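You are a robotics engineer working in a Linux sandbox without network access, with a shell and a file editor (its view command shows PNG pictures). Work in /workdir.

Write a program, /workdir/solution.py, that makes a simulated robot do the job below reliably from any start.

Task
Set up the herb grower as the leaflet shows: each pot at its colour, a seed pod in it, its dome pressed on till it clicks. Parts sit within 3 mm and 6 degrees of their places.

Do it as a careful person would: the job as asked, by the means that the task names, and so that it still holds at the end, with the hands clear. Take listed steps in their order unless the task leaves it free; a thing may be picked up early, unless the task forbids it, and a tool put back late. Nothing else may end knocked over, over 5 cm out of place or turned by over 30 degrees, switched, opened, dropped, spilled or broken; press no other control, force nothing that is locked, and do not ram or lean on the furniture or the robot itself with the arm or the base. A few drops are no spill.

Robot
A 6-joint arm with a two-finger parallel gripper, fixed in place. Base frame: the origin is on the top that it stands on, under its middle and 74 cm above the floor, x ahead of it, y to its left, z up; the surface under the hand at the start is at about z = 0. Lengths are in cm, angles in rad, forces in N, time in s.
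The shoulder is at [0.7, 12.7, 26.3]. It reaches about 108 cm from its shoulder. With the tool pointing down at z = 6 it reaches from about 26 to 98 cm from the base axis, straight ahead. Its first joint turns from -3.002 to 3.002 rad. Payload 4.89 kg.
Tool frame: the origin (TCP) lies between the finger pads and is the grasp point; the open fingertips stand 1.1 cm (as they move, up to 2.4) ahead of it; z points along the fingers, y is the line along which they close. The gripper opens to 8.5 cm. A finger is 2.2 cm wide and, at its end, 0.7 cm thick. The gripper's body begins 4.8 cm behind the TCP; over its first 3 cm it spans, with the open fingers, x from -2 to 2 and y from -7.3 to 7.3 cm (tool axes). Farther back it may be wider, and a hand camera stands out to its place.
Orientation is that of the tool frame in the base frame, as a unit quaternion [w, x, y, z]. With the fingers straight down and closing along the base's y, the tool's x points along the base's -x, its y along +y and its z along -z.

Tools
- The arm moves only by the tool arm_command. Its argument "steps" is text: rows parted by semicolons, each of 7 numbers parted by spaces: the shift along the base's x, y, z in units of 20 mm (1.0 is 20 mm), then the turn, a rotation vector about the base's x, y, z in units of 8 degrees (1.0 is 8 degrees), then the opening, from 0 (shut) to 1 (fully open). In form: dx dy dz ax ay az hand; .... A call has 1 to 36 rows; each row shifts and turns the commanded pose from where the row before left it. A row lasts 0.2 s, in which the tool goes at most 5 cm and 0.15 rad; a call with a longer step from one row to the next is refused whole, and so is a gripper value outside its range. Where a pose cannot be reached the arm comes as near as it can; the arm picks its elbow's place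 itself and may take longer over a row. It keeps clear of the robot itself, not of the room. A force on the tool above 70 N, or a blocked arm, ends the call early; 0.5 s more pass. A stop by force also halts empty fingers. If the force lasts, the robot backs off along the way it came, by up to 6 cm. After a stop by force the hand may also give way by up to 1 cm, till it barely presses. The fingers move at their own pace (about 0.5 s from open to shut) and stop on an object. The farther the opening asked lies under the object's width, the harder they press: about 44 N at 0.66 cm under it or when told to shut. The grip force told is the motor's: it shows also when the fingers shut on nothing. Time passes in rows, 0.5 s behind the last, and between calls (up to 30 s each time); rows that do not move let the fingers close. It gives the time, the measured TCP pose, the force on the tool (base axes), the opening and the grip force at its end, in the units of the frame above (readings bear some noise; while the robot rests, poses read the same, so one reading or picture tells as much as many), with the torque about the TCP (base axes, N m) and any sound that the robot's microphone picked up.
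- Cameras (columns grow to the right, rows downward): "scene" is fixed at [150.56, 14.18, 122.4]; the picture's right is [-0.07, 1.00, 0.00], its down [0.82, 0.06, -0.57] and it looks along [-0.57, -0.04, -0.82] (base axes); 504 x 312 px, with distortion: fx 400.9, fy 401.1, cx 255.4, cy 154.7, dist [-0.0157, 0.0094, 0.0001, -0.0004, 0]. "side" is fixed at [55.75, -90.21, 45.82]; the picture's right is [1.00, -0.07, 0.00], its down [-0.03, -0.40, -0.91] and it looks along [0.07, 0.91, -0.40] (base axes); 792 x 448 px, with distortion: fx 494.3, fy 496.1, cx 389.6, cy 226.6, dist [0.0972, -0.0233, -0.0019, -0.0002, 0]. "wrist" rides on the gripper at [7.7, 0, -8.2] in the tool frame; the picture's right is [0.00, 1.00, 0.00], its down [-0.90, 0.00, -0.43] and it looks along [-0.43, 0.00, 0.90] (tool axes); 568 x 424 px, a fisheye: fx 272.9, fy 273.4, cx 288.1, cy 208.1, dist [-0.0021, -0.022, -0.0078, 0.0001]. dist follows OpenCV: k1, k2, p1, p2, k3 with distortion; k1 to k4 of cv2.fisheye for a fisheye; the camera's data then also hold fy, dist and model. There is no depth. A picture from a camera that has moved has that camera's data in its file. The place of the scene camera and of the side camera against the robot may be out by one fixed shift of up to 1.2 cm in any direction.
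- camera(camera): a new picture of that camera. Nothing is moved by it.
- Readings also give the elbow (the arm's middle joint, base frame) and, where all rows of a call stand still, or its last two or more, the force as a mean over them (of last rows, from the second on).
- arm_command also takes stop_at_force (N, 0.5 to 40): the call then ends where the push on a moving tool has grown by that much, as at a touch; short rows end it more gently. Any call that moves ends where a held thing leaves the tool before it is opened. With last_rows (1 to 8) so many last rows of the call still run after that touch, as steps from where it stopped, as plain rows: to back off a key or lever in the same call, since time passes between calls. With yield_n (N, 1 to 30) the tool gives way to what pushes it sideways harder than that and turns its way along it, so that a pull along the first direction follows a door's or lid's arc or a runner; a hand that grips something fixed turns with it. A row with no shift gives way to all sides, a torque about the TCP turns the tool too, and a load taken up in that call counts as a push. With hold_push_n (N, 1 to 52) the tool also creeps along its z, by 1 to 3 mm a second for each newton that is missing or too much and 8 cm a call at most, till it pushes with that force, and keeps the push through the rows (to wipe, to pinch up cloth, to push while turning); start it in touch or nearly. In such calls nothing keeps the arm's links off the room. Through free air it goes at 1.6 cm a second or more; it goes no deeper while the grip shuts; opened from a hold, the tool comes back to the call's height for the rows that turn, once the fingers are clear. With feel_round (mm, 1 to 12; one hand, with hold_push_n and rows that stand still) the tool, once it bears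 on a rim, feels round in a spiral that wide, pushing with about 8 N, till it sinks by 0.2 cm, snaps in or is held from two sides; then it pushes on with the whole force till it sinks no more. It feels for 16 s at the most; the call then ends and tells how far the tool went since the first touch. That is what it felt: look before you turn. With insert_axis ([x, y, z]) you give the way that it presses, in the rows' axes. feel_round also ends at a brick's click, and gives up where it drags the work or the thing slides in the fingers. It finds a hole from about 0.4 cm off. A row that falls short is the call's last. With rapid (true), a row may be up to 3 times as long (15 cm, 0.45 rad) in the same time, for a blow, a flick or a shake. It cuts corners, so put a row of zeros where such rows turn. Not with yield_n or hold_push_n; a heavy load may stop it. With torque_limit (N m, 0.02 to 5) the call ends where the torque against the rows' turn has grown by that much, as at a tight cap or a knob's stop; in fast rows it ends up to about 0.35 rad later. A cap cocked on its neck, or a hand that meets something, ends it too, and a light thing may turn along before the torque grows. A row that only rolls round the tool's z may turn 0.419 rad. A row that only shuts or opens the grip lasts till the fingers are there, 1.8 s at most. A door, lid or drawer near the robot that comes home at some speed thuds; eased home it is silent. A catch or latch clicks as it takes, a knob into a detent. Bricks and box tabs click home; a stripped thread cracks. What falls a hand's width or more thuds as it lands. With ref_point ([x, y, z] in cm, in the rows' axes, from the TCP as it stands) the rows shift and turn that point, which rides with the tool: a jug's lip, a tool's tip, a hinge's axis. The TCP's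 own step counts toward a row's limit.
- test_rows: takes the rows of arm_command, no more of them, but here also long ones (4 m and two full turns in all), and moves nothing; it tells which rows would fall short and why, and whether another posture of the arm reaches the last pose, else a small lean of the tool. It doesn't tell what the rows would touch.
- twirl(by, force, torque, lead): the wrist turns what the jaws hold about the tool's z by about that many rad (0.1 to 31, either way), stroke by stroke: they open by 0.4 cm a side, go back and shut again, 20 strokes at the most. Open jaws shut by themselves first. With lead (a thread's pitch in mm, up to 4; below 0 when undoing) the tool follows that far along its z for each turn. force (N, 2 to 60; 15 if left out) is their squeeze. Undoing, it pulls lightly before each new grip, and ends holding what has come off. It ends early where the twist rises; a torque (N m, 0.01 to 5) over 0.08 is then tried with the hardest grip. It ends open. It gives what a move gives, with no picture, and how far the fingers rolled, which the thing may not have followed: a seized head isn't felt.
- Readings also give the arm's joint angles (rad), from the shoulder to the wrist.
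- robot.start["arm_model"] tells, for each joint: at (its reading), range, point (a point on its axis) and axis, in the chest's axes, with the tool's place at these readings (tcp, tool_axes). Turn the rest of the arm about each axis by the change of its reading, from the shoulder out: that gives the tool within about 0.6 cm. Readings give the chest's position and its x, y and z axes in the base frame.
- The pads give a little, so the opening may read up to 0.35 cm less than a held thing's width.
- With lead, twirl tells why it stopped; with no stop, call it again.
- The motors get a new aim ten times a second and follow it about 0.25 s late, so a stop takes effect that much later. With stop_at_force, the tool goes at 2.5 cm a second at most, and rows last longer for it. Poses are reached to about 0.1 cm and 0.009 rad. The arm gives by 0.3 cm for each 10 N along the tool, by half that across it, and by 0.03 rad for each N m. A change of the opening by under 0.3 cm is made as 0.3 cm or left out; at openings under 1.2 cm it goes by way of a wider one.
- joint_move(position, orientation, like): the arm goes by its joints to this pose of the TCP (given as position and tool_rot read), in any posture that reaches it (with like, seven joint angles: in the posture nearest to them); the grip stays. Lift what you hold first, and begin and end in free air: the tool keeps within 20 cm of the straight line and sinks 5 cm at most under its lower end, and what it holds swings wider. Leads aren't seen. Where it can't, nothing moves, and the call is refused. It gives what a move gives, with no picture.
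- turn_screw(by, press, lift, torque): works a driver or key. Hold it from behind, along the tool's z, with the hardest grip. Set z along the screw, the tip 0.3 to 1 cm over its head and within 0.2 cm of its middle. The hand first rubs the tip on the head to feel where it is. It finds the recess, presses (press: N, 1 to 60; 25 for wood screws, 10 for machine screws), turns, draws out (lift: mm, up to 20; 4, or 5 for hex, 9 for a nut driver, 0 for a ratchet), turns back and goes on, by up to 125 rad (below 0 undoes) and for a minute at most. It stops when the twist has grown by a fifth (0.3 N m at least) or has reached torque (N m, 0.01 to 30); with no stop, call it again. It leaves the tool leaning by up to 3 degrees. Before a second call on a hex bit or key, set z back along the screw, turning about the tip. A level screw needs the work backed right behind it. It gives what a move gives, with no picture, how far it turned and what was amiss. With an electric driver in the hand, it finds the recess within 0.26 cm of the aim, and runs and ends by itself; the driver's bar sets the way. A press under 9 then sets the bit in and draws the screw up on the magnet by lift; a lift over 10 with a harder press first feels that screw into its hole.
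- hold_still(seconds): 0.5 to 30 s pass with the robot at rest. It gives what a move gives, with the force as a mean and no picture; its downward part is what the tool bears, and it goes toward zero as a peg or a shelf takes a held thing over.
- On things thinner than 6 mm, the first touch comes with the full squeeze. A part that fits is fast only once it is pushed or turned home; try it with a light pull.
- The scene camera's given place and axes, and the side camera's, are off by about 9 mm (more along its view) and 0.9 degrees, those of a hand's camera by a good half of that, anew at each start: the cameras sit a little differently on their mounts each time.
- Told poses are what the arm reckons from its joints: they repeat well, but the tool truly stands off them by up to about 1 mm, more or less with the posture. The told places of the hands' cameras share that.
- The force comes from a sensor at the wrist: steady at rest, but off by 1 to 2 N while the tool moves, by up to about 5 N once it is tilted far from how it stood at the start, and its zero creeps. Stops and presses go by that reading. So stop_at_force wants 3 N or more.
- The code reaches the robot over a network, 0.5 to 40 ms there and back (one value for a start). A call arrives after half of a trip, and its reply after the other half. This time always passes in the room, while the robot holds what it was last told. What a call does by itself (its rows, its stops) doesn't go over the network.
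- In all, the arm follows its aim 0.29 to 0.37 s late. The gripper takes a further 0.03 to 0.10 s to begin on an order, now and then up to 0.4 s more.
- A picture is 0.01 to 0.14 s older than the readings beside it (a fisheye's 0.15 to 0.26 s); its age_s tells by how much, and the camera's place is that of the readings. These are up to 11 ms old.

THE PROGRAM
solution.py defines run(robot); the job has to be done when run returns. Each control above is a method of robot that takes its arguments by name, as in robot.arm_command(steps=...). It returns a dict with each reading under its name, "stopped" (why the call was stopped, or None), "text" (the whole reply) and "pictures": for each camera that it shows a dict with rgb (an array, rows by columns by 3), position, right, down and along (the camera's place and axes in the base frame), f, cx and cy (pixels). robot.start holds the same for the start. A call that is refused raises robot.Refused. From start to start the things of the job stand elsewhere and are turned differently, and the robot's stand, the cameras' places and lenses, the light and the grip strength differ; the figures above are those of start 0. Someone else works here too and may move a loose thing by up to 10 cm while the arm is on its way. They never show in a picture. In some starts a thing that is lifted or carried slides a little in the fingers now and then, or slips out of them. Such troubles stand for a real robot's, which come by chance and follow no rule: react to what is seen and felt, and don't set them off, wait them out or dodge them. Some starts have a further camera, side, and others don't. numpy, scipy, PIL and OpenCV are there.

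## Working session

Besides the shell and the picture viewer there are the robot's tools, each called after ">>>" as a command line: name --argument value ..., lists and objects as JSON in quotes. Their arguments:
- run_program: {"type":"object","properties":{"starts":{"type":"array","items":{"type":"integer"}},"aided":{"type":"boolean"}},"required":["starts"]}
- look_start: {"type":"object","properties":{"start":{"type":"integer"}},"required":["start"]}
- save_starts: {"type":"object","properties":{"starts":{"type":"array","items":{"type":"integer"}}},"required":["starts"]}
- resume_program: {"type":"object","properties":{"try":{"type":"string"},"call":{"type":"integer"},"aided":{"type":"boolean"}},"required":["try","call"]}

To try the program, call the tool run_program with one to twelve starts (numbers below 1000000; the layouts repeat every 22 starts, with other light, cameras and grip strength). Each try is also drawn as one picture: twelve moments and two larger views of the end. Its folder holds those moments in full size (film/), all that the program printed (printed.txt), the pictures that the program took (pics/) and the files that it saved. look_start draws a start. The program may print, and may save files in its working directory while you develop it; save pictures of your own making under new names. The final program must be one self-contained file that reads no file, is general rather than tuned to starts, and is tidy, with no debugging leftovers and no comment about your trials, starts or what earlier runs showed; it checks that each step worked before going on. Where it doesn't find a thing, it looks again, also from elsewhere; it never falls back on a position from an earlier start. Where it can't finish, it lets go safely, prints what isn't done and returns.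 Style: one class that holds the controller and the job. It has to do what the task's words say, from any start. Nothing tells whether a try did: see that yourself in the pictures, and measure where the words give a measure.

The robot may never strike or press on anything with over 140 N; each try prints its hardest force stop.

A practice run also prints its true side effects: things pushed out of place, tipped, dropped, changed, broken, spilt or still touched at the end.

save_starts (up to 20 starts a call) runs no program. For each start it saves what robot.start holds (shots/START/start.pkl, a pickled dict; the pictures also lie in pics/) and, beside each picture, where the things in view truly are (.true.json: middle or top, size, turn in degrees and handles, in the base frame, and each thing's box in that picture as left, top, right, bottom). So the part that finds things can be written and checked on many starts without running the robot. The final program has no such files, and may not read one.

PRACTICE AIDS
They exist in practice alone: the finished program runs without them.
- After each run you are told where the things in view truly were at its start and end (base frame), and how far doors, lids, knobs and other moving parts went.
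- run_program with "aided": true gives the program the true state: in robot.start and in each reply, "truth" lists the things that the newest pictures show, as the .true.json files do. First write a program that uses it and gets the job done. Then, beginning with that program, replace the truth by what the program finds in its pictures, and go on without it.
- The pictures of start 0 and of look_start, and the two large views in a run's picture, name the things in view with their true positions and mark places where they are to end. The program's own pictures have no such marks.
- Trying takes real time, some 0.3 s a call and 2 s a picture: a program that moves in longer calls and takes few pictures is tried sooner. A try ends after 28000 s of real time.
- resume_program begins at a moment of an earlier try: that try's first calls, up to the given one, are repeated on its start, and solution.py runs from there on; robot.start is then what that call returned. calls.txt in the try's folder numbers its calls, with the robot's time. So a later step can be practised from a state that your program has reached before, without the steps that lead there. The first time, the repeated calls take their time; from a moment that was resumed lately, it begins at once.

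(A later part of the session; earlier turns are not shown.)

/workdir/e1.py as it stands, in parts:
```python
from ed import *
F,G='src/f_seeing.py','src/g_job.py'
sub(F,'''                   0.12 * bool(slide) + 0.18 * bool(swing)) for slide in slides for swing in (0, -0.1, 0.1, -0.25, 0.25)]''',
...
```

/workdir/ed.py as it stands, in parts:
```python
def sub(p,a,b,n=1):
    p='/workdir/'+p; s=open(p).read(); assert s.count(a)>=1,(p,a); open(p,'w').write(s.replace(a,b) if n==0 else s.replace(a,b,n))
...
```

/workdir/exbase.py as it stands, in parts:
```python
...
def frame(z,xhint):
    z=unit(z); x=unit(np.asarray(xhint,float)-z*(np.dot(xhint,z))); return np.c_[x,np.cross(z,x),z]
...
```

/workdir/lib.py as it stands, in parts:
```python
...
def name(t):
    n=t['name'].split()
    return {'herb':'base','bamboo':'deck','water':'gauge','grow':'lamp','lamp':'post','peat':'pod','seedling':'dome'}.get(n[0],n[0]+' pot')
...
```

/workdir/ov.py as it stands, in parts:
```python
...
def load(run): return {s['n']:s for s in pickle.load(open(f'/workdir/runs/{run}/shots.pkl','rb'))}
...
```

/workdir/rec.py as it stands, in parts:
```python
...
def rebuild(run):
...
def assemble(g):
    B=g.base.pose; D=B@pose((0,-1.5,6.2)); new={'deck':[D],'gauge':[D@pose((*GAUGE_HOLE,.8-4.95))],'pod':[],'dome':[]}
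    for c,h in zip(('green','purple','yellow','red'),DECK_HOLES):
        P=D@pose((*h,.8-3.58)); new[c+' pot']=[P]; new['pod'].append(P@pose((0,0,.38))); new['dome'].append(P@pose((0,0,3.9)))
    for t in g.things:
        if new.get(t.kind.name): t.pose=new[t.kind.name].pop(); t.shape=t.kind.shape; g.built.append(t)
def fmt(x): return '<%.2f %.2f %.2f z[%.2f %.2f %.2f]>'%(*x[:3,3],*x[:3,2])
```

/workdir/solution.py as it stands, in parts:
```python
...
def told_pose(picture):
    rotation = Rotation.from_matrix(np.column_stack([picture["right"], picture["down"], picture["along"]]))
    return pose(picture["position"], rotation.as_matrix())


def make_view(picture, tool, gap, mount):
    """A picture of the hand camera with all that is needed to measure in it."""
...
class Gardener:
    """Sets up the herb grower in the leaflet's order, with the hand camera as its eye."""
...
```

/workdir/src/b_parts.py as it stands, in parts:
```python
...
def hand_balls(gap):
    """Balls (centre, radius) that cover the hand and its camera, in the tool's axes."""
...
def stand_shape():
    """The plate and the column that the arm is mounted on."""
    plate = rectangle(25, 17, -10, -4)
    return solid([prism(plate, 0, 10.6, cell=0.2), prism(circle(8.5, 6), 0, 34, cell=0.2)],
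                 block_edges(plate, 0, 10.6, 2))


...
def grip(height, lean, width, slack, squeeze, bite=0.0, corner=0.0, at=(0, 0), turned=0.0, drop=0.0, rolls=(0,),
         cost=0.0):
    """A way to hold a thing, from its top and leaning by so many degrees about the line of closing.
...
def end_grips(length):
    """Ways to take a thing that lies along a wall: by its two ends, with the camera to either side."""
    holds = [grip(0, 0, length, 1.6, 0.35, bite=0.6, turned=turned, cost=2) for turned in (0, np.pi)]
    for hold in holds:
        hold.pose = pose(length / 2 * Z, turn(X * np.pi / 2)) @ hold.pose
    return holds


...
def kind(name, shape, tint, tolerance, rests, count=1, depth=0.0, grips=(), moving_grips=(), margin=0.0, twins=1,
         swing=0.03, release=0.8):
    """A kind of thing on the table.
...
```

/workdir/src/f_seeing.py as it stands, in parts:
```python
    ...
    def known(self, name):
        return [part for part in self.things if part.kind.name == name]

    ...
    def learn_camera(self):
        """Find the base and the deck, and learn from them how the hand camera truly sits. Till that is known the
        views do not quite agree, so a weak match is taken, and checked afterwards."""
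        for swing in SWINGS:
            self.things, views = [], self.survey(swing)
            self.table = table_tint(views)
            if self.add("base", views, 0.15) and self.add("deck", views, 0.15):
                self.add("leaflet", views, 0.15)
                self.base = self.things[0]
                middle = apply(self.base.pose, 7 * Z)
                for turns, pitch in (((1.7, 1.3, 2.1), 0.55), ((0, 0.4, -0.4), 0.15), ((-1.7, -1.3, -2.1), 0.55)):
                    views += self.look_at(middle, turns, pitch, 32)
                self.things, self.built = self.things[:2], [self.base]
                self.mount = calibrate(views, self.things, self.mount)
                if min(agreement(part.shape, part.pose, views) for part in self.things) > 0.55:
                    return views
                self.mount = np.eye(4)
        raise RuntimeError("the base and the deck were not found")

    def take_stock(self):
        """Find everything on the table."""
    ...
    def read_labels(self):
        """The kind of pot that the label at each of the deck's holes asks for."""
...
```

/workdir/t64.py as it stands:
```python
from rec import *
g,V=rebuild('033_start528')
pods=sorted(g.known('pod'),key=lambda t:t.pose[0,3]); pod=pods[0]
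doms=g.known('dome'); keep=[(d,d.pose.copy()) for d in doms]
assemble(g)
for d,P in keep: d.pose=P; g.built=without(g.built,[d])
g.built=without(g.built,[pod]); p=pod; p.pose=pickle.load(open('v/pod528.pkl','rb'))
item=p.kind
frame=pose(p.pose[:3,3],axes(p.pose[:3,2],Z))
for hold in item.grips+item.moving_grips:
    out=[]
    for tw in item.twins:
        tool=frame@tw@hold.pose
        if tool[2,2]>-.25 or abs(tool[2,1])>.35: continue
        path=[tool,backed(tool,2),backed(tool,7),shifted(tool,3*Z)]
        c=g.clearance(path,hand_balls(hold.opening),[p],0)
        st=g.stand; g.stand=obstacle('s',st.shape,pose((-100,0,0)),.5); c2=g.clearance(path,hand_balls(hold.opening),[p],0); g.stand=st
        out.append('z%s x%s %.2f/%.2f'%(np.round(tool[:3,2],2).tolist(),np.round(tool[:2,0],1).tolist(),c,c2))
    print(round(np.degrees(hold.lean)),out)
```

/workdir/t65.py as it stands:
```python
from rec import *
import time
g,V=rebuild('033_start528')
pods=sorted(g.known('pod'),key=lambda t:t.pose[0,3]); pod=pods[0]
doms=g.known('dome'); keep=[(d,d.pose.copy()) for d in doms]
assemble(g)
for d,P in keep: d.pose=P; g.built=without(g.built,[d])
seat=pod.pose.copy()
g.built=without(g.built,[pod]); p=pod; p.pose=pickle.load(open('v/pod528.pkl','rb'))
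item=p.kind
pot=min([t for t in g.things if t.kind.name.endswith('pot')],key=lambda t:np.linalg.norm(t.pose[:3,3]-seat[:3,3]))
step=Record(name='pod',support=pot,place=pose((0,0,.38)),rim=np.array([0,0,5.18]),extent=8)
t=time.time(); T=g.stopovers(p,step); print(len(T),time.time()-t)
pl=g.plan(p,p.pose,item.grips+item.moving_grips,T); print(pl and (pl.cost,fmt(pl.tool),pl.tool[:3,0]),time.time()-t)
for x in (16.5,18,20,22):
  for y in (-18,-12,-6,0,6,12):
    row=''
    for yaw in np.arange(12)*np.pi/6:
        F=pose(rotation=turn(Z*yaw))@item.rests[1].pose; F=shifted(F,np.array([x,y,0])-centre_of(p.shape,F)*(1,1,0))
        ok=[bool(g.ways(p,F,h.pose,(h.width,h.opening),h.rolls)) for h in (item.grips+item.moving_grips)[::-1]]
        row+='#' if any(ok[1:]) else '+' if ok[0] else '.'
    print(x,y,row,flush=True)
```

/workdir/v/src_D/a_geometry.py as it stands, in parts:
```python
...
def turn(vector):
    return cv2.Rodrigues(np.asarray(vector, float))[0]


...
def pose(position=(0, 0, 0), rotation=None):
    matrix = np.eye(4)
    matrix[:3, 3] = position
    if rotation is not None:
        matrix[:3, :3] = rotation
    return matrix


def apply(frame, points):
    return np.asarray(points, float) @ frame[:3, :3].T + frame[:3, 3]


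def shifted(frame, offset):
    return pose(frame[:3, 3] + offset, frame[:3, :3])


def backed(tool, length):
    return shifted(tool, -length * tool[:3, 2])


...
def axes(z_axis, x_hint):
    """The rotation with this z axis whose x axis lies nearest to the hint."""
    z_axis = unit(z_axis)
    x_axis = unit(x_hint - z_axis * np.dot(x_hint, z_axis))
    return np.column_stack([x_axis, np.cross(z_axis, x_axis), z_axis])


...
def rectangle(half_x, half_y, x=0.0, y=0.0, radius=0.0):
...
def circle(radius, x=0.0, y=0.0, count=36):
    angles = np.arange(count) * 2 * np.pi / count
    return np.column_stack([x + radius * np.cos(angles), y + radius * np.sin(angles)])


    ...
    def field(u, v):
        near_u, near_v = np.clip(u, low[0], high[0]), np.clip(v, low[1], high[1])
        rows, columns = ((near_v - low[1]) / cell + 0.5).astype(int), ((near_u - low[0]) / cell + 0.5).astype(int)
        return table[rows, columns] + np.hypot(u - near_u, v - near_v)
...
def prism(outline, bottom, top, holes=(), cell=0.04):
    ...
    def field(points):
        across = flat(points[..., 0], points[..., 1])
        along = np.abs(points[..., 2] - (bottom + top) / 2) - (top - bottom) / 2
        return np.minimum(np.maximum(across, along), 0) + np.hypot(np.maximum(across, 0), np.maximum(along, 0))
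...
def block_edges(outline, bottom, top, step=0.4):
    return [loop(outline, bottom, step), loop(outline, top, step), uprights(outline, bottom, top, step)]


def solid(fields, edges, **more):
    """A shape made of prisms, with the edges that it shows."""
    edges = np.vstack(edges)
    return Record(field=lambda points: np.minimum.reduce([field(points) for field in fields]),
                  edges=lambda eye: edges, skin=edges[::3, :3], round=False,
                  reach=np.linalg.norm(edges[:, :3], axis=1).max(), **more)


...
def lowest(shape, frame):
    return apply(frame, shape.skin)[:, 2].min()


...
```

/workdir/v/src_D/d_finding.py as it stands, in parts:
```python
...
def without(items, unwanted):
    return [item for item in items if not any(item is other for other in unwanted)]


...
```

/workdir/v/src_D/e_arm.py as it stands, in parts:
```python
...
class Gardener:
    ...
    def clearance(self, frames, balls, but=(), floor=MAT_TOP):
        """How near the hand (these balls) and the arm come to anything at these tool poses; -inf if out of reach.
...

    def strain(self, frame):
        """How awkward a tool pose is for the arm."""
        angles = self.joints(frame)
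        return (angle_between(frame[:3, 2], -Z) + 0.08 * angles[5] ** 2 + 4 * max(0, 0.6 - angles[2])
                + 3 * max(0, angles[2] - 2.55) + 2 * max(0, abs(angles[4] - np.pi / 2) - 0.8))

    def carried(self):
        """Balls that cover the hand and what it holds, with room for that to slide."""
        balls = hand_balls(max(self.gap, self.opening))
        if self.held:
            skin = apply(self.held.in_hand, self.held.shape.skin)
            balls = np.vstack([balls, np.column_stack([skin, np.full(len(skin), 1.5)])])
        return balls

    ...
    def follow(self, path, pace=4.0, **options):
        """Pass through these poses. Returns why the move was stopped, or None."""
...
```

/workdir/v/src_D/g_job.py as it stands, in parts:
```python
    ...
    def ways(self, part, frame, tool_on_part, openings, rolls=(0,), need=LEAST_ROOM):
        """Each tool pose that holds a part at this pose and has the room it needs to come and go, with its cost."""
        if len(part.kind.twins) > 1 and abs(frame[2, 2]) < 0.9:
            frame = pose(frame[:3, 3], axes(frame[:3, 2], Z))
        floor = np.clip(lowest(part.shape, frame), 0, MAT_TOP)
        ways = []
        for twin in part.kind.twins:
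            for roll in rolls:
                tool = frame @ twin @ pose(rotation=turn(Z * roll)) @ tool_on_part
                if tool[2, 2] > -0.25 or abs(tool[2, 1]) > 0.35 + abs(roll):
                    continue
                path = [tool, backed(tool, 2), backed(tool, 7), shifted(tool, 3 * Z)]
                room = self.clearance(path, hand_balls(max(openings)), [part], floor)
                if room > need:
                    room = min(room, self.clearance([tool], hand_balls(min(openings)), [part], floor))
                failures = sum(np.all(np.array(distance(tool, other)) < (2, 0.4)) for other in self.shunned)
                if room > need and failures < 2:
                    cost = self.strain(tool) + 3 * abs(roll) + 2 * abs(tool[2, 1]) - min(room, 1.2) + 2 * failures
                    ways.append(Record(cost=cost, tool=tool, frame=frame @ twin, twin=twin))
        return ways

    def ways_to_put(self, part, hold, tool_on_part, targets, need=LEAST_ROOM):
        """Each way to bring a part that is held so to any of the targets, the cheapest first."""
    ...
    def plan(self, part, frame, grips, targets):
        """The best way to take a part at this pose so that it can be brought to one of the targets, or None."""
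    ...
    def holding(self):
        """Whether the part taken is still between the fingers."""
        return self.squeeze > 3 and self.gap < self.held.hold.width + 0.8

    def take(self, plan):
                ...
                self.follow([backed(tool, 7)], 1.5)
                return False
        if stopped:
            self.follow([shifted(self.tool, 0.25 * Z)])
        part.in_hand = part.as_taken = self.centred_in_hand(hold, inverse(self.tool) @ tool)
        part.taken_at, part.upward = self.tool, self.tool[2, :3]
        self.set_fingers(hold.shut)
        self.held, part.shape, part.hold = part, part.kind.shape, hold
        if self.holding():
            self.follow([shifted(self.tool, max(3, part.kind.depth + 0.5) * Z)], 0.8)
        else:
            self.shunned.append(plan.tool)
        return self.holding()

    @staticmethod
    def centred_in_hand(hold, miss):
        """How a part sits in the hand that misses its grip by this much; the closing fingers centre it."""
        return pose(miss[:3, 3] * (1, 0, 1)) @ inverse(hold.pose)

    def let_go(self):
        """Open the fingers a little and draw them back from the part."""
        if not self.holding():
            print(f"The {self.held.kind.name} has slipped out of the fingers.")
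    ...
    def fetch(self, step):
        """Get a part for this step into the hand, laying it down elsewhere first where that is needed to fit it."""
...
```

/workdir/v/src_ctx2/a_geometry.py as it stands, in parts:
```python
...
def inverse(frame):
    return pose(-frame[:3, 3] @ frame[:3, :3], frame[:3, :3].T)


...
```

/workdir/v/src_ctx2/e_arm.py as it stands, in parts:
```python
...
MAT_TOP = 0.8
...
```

```bash
cd /workdir && python3 - <<'EOF'
from ed import sub
sub('src/b_parts.py','''    """The plate and the column that the arm is mounted on."""
    plate = rectangle(25, 17, -10, -4)
    return solid([prism(plate, 0, 10.6, cell=0.2), prism(circle(8.5, 6), 0, 34, cell=0.2)],
                 block_edges(plate, 0, 10.6, 2))
''','''    """The foot, the plate and the column that the arm is mounted on."""
    plate = rectangle(25, 17, -10, -4)
    blocks = (circle(12.5), 0, 7), (plate, 6.5, 10.6), (circle(8.5, 6), 7, 34)
    return solid([prism(*block, cell=0.2) for block in blocks], block_edges(plate, 6.5, 10.6, 2))
''')
sub('src/g_job.py','''        if self.holding():
            self.follow([shifted(self.tool, max(3, part.kind.depth + 0.5) * Z)], 0.8)
        else:
            self.shunned.append(plan.tool)
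        return self.holding()
''','''        if self.holding():
            self.lift()
        else:
            self.shunned.append(plan.tool)
        return self.holding()

    def lift(self):
        """Lift the part just taken. From under the plate of the arm's stand it is first drawn out."""
        balls = self.carried()
        rising = apply(self.tool, balls[:, :3]) + np.arange(10)[:, None, None] * Z
        if np.min(self.stand.shape.field(rising) - balls[:, 3]) < 0:
            self.follow([backed(self.tool, 7)], 0.5)
        self.follow([shifted(self.tool, max(3, self.held.kind.depth + 0.5) * Z)], 0.8)
''')
EOF
python3 t64.py | tail -2 | cut -c1-330; python3 t65.py
cat > t66.py <<'EOF'
from rec import *
class Mock:
    def __init__(s,g): s.g=g; s.gap=8.5; s.grip=0; s.w=5.4
    def arm_command(s,steps,**k):
        T=s.g.tool.copy(); R=np.array([r.split() for r in steps.split(';')],float); c=9
        for r in R:
            T=pose(T[:3,3]+2*r[:3],turn(np.radians(8*r[3:6]))@T[:3,:3])
            b=hand_balls(s.gap)
            if s.g.held: sk=apply(s.g.held.in_hand,s.g.held.shape.skin); b=np.vstack([b,np.column_stack([sk,np.zeros(len(sk))])])
            c=min(c,np.min(s.g.stand.shape.field(apply(T,b[:,:3]))-b[:,3]))
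        s.gap,s.grip=(R[-1,6]*8.5,0) if R[-1,6]*8.5>s.w else (s.w,30)
        x,y,z,w=Rotation.from_matrix(T[:3,:3]).as_quat(); print('   ',len(R),fmt(T),k,'stand %.2f'%c)
        return dict(position=T[:3,3],tool_rot=[w,x,y,z],finger_gap=s.gap,gripper_force=s.grip,stopped=None)
g,V=rebuild('033_start528')
pods=sorted(g.known('pod'),key=lambda t:t.pose[0,3]); pod=pods[0]
doms=g.known('dome'); keep=[(d,d.pose.copy()) for d in doms]
assemble(g)
for d,P in keep: d.pose=P; g.built=without(g.built,[d])
seat=pod.pose.copy()
g.built=without(g.built,[pod]); p=pod; p.pose=pickle.load(open('v/pod528.pkl','rb'))
pot=min([t for t in g.things if t.kind.name.endswith('pot')],key=lambda t:np.linalg.norm(t.pose[:3,3]-seat[:3,3]))
step=Record(name='pod',support=pot,place=pose((0,0,.38)),rim=np.array([0,0,5.18]),extent=8)
g.robot=Mock(g); g.tool=V(348).tool; g.picture=lambda:None; g.track=lambda *a:True; g.lose=lambda p:print('lose',fmt(p.pose))
print(g.fetch(step))
EOF
python3 t66.py
```

```text
0 ['z[-0.85, 0.46, -0.26] x[0.2, -0.2] -inf/-inf', 'z[-0.77, 0.4, -0.5] x[0.4, -0.3] -3.80/-3.80', 'z[-0.64, 0.3, -0.7] x[0.6, -0.4] -2.72/-2.72', 'z[-0.47, 0.19, -0.86] x[0.7, -0.5] -0.20/0.41', 'z[-0.26, 0.06, -0.96] x[0.8, -0.5] -inf/-inf', 'z[-0.04, -0.07, -1.0] x[0.9, -0.5] -inf/-inf', 'z[0.19, -0.2, -0.96] x[0.8, -0.5] -in
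0 ['z[-0.85, 0.46, -0.26] x[-0.2, 0.2] -2.69/-2.69', 'z[-0.77, 0.4, -0.5] x[-0.4, 0.3] -0.92/-0.92', 'z[-0.64, 0.3, -0.7] x[-0.6, 0.4] 0.02/0.22', 'z[-0.47, 0.19, -0.86] x[-0.7, 0.5] -0.20/0.41', 'z[-0.26, 0.06, -0.96] x[-0.8, 0.5] -inf/-inf', 'z[-0.04, -0.07, -1.0] x[-0.9, 0.5] -inf/-inf', 'z[0.19, -0.2, -0.96] x[-0.8, 0.5] -in
9 3.1904232501983643
None 3.2281270027160645
16.5 -18 ##.#.##..#.#
16.5 -12 #..#.##....#
16.5 -6 #....##....#
16.5 0 ##...###...#
16.5 6 ##....#....#
16.5 12 #########++#
18 -18 ############
18 -12 ##.#.####.##
18 -6 ##...###..##
18 0 ###..###..##
18 6 ###..###..##
18 12 #########++#
20 -18 ############
20 -12 ############
20 -6 ############
20 0 ############
20 6 #########+##
20 12 #.##########
22 -18 ############
22 -12 ############
22 -6 ############
22 0 ############
22 6 ############
22 12 ############
lose <18.83 -11.21 1.15 z[-0.50 -0.86 0.08]>
False
```

```bash
cd /workdir && python3 - <<'EOF'
from ed import sub
sub('src/g_job.py','''        """Lift the part just taken. From under the plate of the arm's stand it is first drawn out."""
        balls = self.carried()
        rising = apply(self.tool, balls[:, :3]) + np.arange(10)[:, None, None] * Z
        if np.min(self.stand.shape.field(rising) - balls[:, 3]) < 0:
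''','''        """Lift the part just taken. From under the plate of the arm's stand it is first drawn out."""
        if self.overhung(self.tool, self.carried()):
''')
sub('src/g_job.py','''                path = [tool, backed(tool, 2), backed(tool, 7), shifted(tool, 3 * Z)]
                room = self.clearance(path, hand_balls(max(openings)), [part], floor)
''','''                path = [tool, backed(tool, 2), backed(tool, 4.5), backed(tool, 7)]
                path += [] if self.overhung(tool, balls) else [shifted(tool, 3 * Z)]
                room = self.clearance(path, balls, [part], floor)
''')
sub('src/g_job.py','''        floor = np.clip(lowest(part.shape, frame), 0, MAT_TOP)
        ways = []
''','''        floor, balls = np.clip(lowest(part.shape, frame), 0, MAT_TOP), hand_balls(max(openings))
        ways = []
''')
sub('src/e_arm.py','''    def strain(self, frame):
''','''    def overhung(self, frame, balls):
        """Whether the hand (these balls) would meet the arm's stand if it rose straight from this tool pose."""
        if np.linalg.norm(frame[:3, 3]) > self.stand.shape.reach:
            return False
        rising = apply(frame, balls[:, :3]) + np.arange(10)[:, None, None] * Z
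        return np.min(self.stand.shape.field(rising) - balls[:, 3]) < self.stand.kind.margin

    def strain(self, frame):
''')
EOF
python3 t65.py; python3 t66.py
```

```text
9 3.5884575843811035
None 3.6354353427886963
16.5 -18 ########.###
16.5 -12 ##.#.###...#
16.5 -6 ##...###...#
16.5 0 ##...###...#
16.5 6 ##...###...#
16.5 12 ##########+#
18 -18 ############
18 -12 #########.##
18 -6 ##..#####.##
18 0 ###.#####.##
18 6 ###.####..##
18 12 ##########+#
20 -18 ############
20 -12 ############
20 -6 ############
20 0 ############
20 6 #########+##
20 12 #.##########
22 -18 ############
22 -12 ############
22 -6 ############
22 0 ############
22 6 ############
22 12 ############
lose <18.83 -11.21 1.15 z[-0.50 -0.86 0.08]>
False
```

```bash
cd /workdir && cat > t67.py <<'EOF'
from rec import *
g,V=rebuild('033_start528')
P=pickle.load(open('v/pod528.pkl','rb')); item=g.kinds['pod']
frame=pose(P[:3,3],axes(P[:3,2],Z))
for hold in item.moving_grips[-2:]:
  for tw in item.twins:
    tool=frame@tw@hold.pose
    if -.9<tool[2,2]<-.45 and tool[0,2]<0:
        b=hand_balls(hold.opening); o=[]
        for k in (0,2,4.5,7):
            d=g.stand.shape.field(apply(backed(tool,k),b[:,:3]))-b[:,3]; i=d.argmin(); o.append('%.2f %s'%(d[i],b[i].round(1)))
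        print(tool[:3,2].round(2),tool[:3,0].round(1),o)
EOF
python3 t67.py
```

```text
[-0.77  0.4  -0.5 ] [ 0.4 -0.3 -0.9] ['2.59 [-0.8  4.7 -3.1  1.1]', '3.21 [-0.8  3.8  1.3  0.4]', '3.79 [-0.8  3.8  1.3  0.4]', '5.32 [-0.8  3.8  1.3  0.4]']
[-0.64  0.3  -0.7 ] [ 0.6 -0.4 -0.7] ['1.53 [-0.8  5.6 -4.   1.1]', '2.54 [-0.8  3.8 -0.2  0.4]', '2.79 [-0.8  3.8  1.3  0.4]', '4.22 [-0.8  3.8  1.3  0.4]']
[-0.47  0.19 -0.86] [ 0.7 -0.5 -0.5] ['0.46 [-0.8  5.6 -4.   1.1]', '1.40 [-0.8  5.6 -4.   1.1]', '1.75 [-0.8  3.8  1.3  0.4]', '2.87 [-0.8  3.8  1.3  0.4]']
[-0.77  0.4  -0.5 ] [-0.4  0.3  0.9] ['2.59 [ 0.8 -4.7 -3.1  1.1]', '3.21 [ 0.8 -3.8  1.3  0.4]', '3.79 [ 0.8 -3.8  1.3  0.4]', '5.32 [ 0.8 -3.8  1.3  0.4]']
[-0.64  0.3  -0.7 ] [-0.6  0.4  0.7] ['1.53 [ 0.8 -5.6 -4.   1.1]', '2.54 [ 0.8 -3.8 -0.2  0.4]', '2.79 [ 0.8 -3.8  1.3  0.4]', '4.22 [ 0.8 -3.8  1.3  0.4]']
[-0.47  0.19 -0.86] [-0.7  0.5  0.5] ['0.46 [ 0.8 -5.6 -4.   1.1]', '1.40 [ 0.8 -5.6 -4.   1.1]', '1.75 [ 0.8 -3.8  1.3  0.4]', '2.87 [ 0.8 -3.8  1.3  0.4]']
```

```bash
cd /workdir && sed -e '/^for x in/,$d' t65.py > t68.py && cat >> t68.py <<'EOF'
for hold in item.moving_grips[-2:]:
    w=g.ways(p,p.pose,hold.pose,(hold.width,hold.opening),hold.rolls); print(len(w),len(g.ways_to_put(p,hold,hold.pose,T)))
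    frame=pose(p.pose[:3,3],axes(p.pose[:3,2],Z))
    for tw in item.twins:
        tool=frame@tw@hold.pose
        if -.9<tool[2,2]<-.45 and tool[0,2]<0:
            print(tool[:3,2].round(2),[round(g.clearance([backed(tool,k)],hand_balls(hold.opening),[p],0),2) for k in (0,2,4.5,7)],round(g.clearance([tool],hand_balls(hold.width),[p],0),2),g.overhung(tool,hand_balls(hold.opening)),lowest(p.shape,frame))
EOF
python3 t68.py
```

```text
9 3.204732656478882
None 3.2523491382598877
0 37
[-0.77  0.4  -0.5 ] [np.float64(-3.8), np.float64(-2.81), np.float64(-2.46), np.float64(-0.32)] -3.8 True -0.04981337102592809
[-0.64  0.3  -0.7 ] [np.float64(-2.72), np.float64(-1.73), np.float64(0.27), np.float64(2.46)] -2.72 True -0.04981337102592809
[-0.47  0.19 -0.86] [np.float64(-0.04), np.float64(0.9), np.float64(1.25), np.float64(2.37)] 0.11 True -0.04981337102592809
0 38
[-0.77  0.4  -0.5 ] [np.float64(0.07), np.float64(-0.92), np.float64(-0.59), np.float64(0.82)] -0.07 True -0.04981337102592809
[-0.64  0.3  -0.7 ] [np.float64(0.22), np.float64(1.63), np.float64(2.29), np.float64(3.72)] -0.0 True -0.04981337102592809
[-0.47  0.19 -0.86] [np.float64(-0.04), np.float64(0.9), np.float64(1.25), np.float64(2.37)] 0.11 True -0.04981337102592809
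```

```bash
cd /workdir && python3 - <<'EOF'
from ed import sub
sub('src/b_parts.py','''    holds = [grip(0, 0, length, 1.6, 0.35, bite=0.6, turned=turned, cost=2) for turned in (0, np.pi)]
''','''    holds = [grip(0, 0, length, 1.6, 0.35, bite=bite, turned=turned, cost=cost)
             for turned in (0, np.pi) for bite, cost in ((0.6, 2), (0.2, 3))]
''')
EOF
python3 t65.py; python3 t66.py
```

```text
9 3.1659421920776367
(np.float64(0.813634610012234), '<18.65 -14.10 2.64 z[-0.64 0.30 -0.70]>', array([-0.58498443,  0.40127063,  0.70482274])) 3.4691758155822754
16.5 -18 ########+###
16.5 -12 ########+#+#
16.5 -6 ##########+#
16.5 0 ########+###
16.5 6 ########+++#
16.5 12 ############
18 -18 ############
18 -12 ############
18 -6 ############
18 0 ############
18 6 ########++##
18 12 ############
20 -18 ############
20 -12 ############
20 -6 ############
20 0 ############
20 6 ############
20 12 ############
22 -18 ############
22 -12 ############
22 -6 ############
22 0 ############
22 6 ############
22 12 ############
    20 <23.14 -16.22 7.58 z[-0.64 0.30 -0.70]> {} stand 4.46
    8 <20.57 -15.00 4.76 z[-0.64 0.30 -0.70]> {'stop_at_force': 5} stand 2.53
    10 <18.65 -14.10 2.64 z[-0.64 0.30 -0.70]> {'stop_at_force': 5} stand 1.74
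    2 <18.65 -14.10 2.64 z[-0.64 0.30 -0.70]> {} stand 1.74
    14 <23.14 -16.22 7.58 z[-0.64 0.30 -0.70]> {} stand 2.18
    7 <23.14 -16.22 12.88 z[-0.64 0.30 -0.70]> {} stand 4.11
    36 <71.03 -4.32 7.94 z[-0.06 -0.06 -1.00]> {} stand 5.42
    1 <70.92 -4.29 6.21 z[-0.06 -0.06 -1.00]> {} stand 9.00
    21 <70.92 -4.29 2.61 z[-0.06 -0.06 -1.00]> {'stop_at_force': 4} stand 9.00
    2 <70.92 -4.29 2.61 z[-0.06 -0.06 -1.00]> {} stand 9.00
    4 <71.31 -3.91 8.58 z[-0.06 -0.06 -1.00]> {} stand 9.00
lose <72.71 -2.51 0.56 z[-0.70 -0.70 0.09]>
False
```

```bash
cd /workdir && sed -i 's/for part in self.things) > 0.55:/for part in self.things) > 0.45:/' src/f_seeing.py && cat > t69.py <<'EOF'
from rec import *
run='033_start544'
g=Gardener(Record(start=pickle.load(open('shots/16/start.pkl','rb'))))
def V(n,gap=8.5):
    f=f'runs/{run}/pics/{n:03d}_wrist.json'; d=json.load(open(f)); d['rgb']=cv2.imread(f[:-4]+'png')[...,::-1]
    return make_view(d,told_pose(d)@inverse(g.camera_in_tool),gap,g.mount)
q=iter(sorted(int(f.split('/')[-1].split('_')[0]) for f in glob.glob(f'runs/{run}/pics/*wrist.json'))[1:])
g.survey=lambda swing=0:[V(next(q)) for _ in range(10)]; g.look_at=lambda *a,**k:[]
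g.take_stock(); print([(t.kind.name,round(t.score,2)) for t in g.things],g.read_labels())
EOF
python3 t69.py && ./build.sh final && cp solution.py v/final_E.py && md5sum solution.py && awk 'length>120' solution.py
```

```text
[('base', np.float64(0.28)), ('deck', np.float64(0.55)), ('leaflet', np.float64(0.73)), ('heap', 1.0), ('lamp', np.float64(0.73)), ('post', np.float64(0.68)), ('green pot', np.float64(0.56)), ('purple pot', np.float64(0.49)), ('yellow pot', np.float64(0.54)), ('red pot', np.float64(0.52)), ('pod', np.float64(0.78)), ('pod', np.float64(0.77)), ('pod', np.float64(0.79)), ('pod', np.float64(0.73)), ('dome', np.float64(0.56)), ('dome', np.float64(0.54)), ('dome', np.float64(0.52)), ('dome', np.float64(0.54)), ('gauge', np.float64(0.47))] ['green pot', 'purple pot', 'yellow pot', 'red pot']
1753 solution.py
0fac5a1ca31080511aebac5918a7b590  solution.py
```

>>> run_program --starts '[528,544]'

```text
start 528: the program ran to its end; ended at 924 s after 501 calls; force stops 0; side effects: none; picture: runs/034_start528/film.png
truly, at the start (base frame, cm): herb grower base middle [56.3, 8.7, 3.5], turned 45.0 degrees; bamboo deck middle [86.7, 20.3, 2.0], turned 138.0 degrees; water gauge middle [90.1, 43.9, 5.4], turned -132.0 degrees; green net pot middle [48.1, -15.5, 3.4], turned -135.0 degrees; peat seed pod middle [44.1, -20.0, 3.5], turned -52.0 degrees; purple net pot middle [67.8, -22.2, 2.1], turned 133.0 degrees; peat seed pod middle [56.2, -34.8, 3.5], turned 124.0 degrees; yellow net pot middle [42.6, -6.6, 3.4], turned 10.0 degrees; peat seed pod middle [20.4, -5.6, 2.7], turned 6.0 degrees; red net pot middle [53.7, -21.2, 3.4], turned -135.0 degrees; peat seed pod middle [51.6, -29.1, 3.5], turned 86.0 degrees; lamp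 post middle [103.7, 31.4, 2.4], turned 48.0 degrees; grow lamp middle [94.5, 28.8, 3.4], turned -42.0 degrees; seedling dome middle [38.9, -26.3, 2.5], turned -47.0 degrees; seedling dome middle [45.3, -40.9, 2.5], turned -175.0 degrees; seedling dome middle [31.5, -20.4, 2.5], turned 51.0 degrees
truly, at the end (base frame, cm): herb grower base middle [56.3, 8.7, 3.5], turned 45.0 degrees; bamboo deck middle [57.4, 7.6, 6.6], turned 45.0 degrees; water gauge middle [66.6, 15.7, 6.6], turned -147.0 degrees; green net pot middle [49.5, 0.6, 6.0], turned -150.0 degrees; peat seed pod middle [57.9, 9.0, 6.5], turned -11.0 degrees; purple net pot middle [53.7, 4.9, 6.0], turned 45.0 degrees; peat seed pod middle [53.7, 4.9, 6.5], turned 152.0 degrees; yellow net pot middle [58.0, 9.1, 6.0], turned 40.0 degrees; peat seed pod middle [61.9, 13.4, 6.5], turned 40.0 degrees; red net pot middle [62.0, 13.4, 6.0], turned -104.0 degrees; peat seed pod middle [49.3, 0.5, 6.5], turned 129.0 degrees; lamp post middle [53.2, 11.7, 13.5], turned 45.0 degrees; grow lamp middle [55.5, 9.4, 22.2], turned 45.0 degrees; seedling dome middle [58.0, 9.1, 9.0], turned -31.0 degrees; seedling dome middle [53.7, 4.9, 9.0], turned -144.0 degrees; seedling dome middle [62.0, 13.4, 9.0], turned 65.0 degrees
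The herb grower is set up.

start 544: the program ran to its end; ended at 964 s after 498 calls; force stops 0; side effects: none; picture: runs/034_start544/film.png
truly, at the start (base frame, cm): herb grower base middle [48.9, 3.2, 3.5], turned -30.0 degrees; bamboo deck middle [74.6, 11.2, 2.0], turned 129.0 degrees; water gauge middle [81.4, 34.1, 5.4], turned -141.0 degrees; green net pot middle [40.5, -21.7, 3.4], turned -133.0 degrees; peat seed pod middle [34.2, -30.0, 3.5], turned -95.0 degrees; purple net pot middle [53.2, -29.6, 3.4], turned -144.0 degrees; peat seed pod middle [48.9, -46.8, 2.7], turned 159.0 degrees; yellow net pot middle [35.5, -12.1, 3.4], turned 8.0 degrees; peat seed pod middle [25.9, -19.9, 3.5], turned 27.0 degrees; red net pot middle [47.1, -25.8, 3.4], turned 135.0 degrees; peat seed pod middle [41.0, -36.9, 3.5], turned 145.0 degrees; lamp post middle [93.1, 19.7, 2.4], turned 39.0 degrees; grow lamp middle [83.6, 18.5, 3.4], turned -51.0 degrees; seedling dome middle [28.7, -34.0, 2.5], turned -133.0 degrees; seedling dome middle [39.2, -49.4, 2.5], turned -178.0 degrees; seedling dome middle [22.9, -28.5, 2.5], turned -133.0 degrees
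truly, at the end (base frame, cm): herb grower base middle [48.9, 3.2, 3.5], turned -30.0 degrees; bamboo deck middle [48.1, 1.9, 6.6], turned -30.0 degrees; water gauge middle [58.4, -4.8, 6.6], turned -172.0 degrees; green net pot middle [39.4, 7.9, 6.0], turned -105.0 degrees; peat seed pod middle [44.5, 4.9, 6.5], turned -34.0 degrees; purple net pot middle [44.6, 5.0, 6.0], turned -116.0 degrees; peat seed pod middle [49.8, 1.8, 6.5], turned -145.0 degrees; yellow net pot middle [49.8, 1.9, 6.0], turned 38.0 degrees; peat seed pod middle [55.0, -1.3, 6.5], turned 72.0 degrees; red net pot middle [55.1, -1.2, 6.0], turned 149.0 degrees; peat seed pod middle [39.4, 7.9, 6.5], turned -148.0 degrees; lamp post middle [51.1, 7.0, 13.5], turned 60.0 degrees; grow lamp middle [49.5, 4.2, 22.2], turned -30.0 degrees; seedling dome middle [49.8, 1.9, 9.0], turned -148.0 degrees; seedling dome middle [39.4, 7.9, 9.0], turned -134.0 degrees; seedling dome middle [55.1, -1.2, 9.0], turned -58.0 degrees
The herb grower is set up.
```

```bash
cd /workdir && md5sum solution.py v/final_E.py
```

```text
0fac5a1ca31080511aebac5918a7b590  solution.py
0fac5a1ca31080511aebac5918a7b590  v/final_E.py
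```

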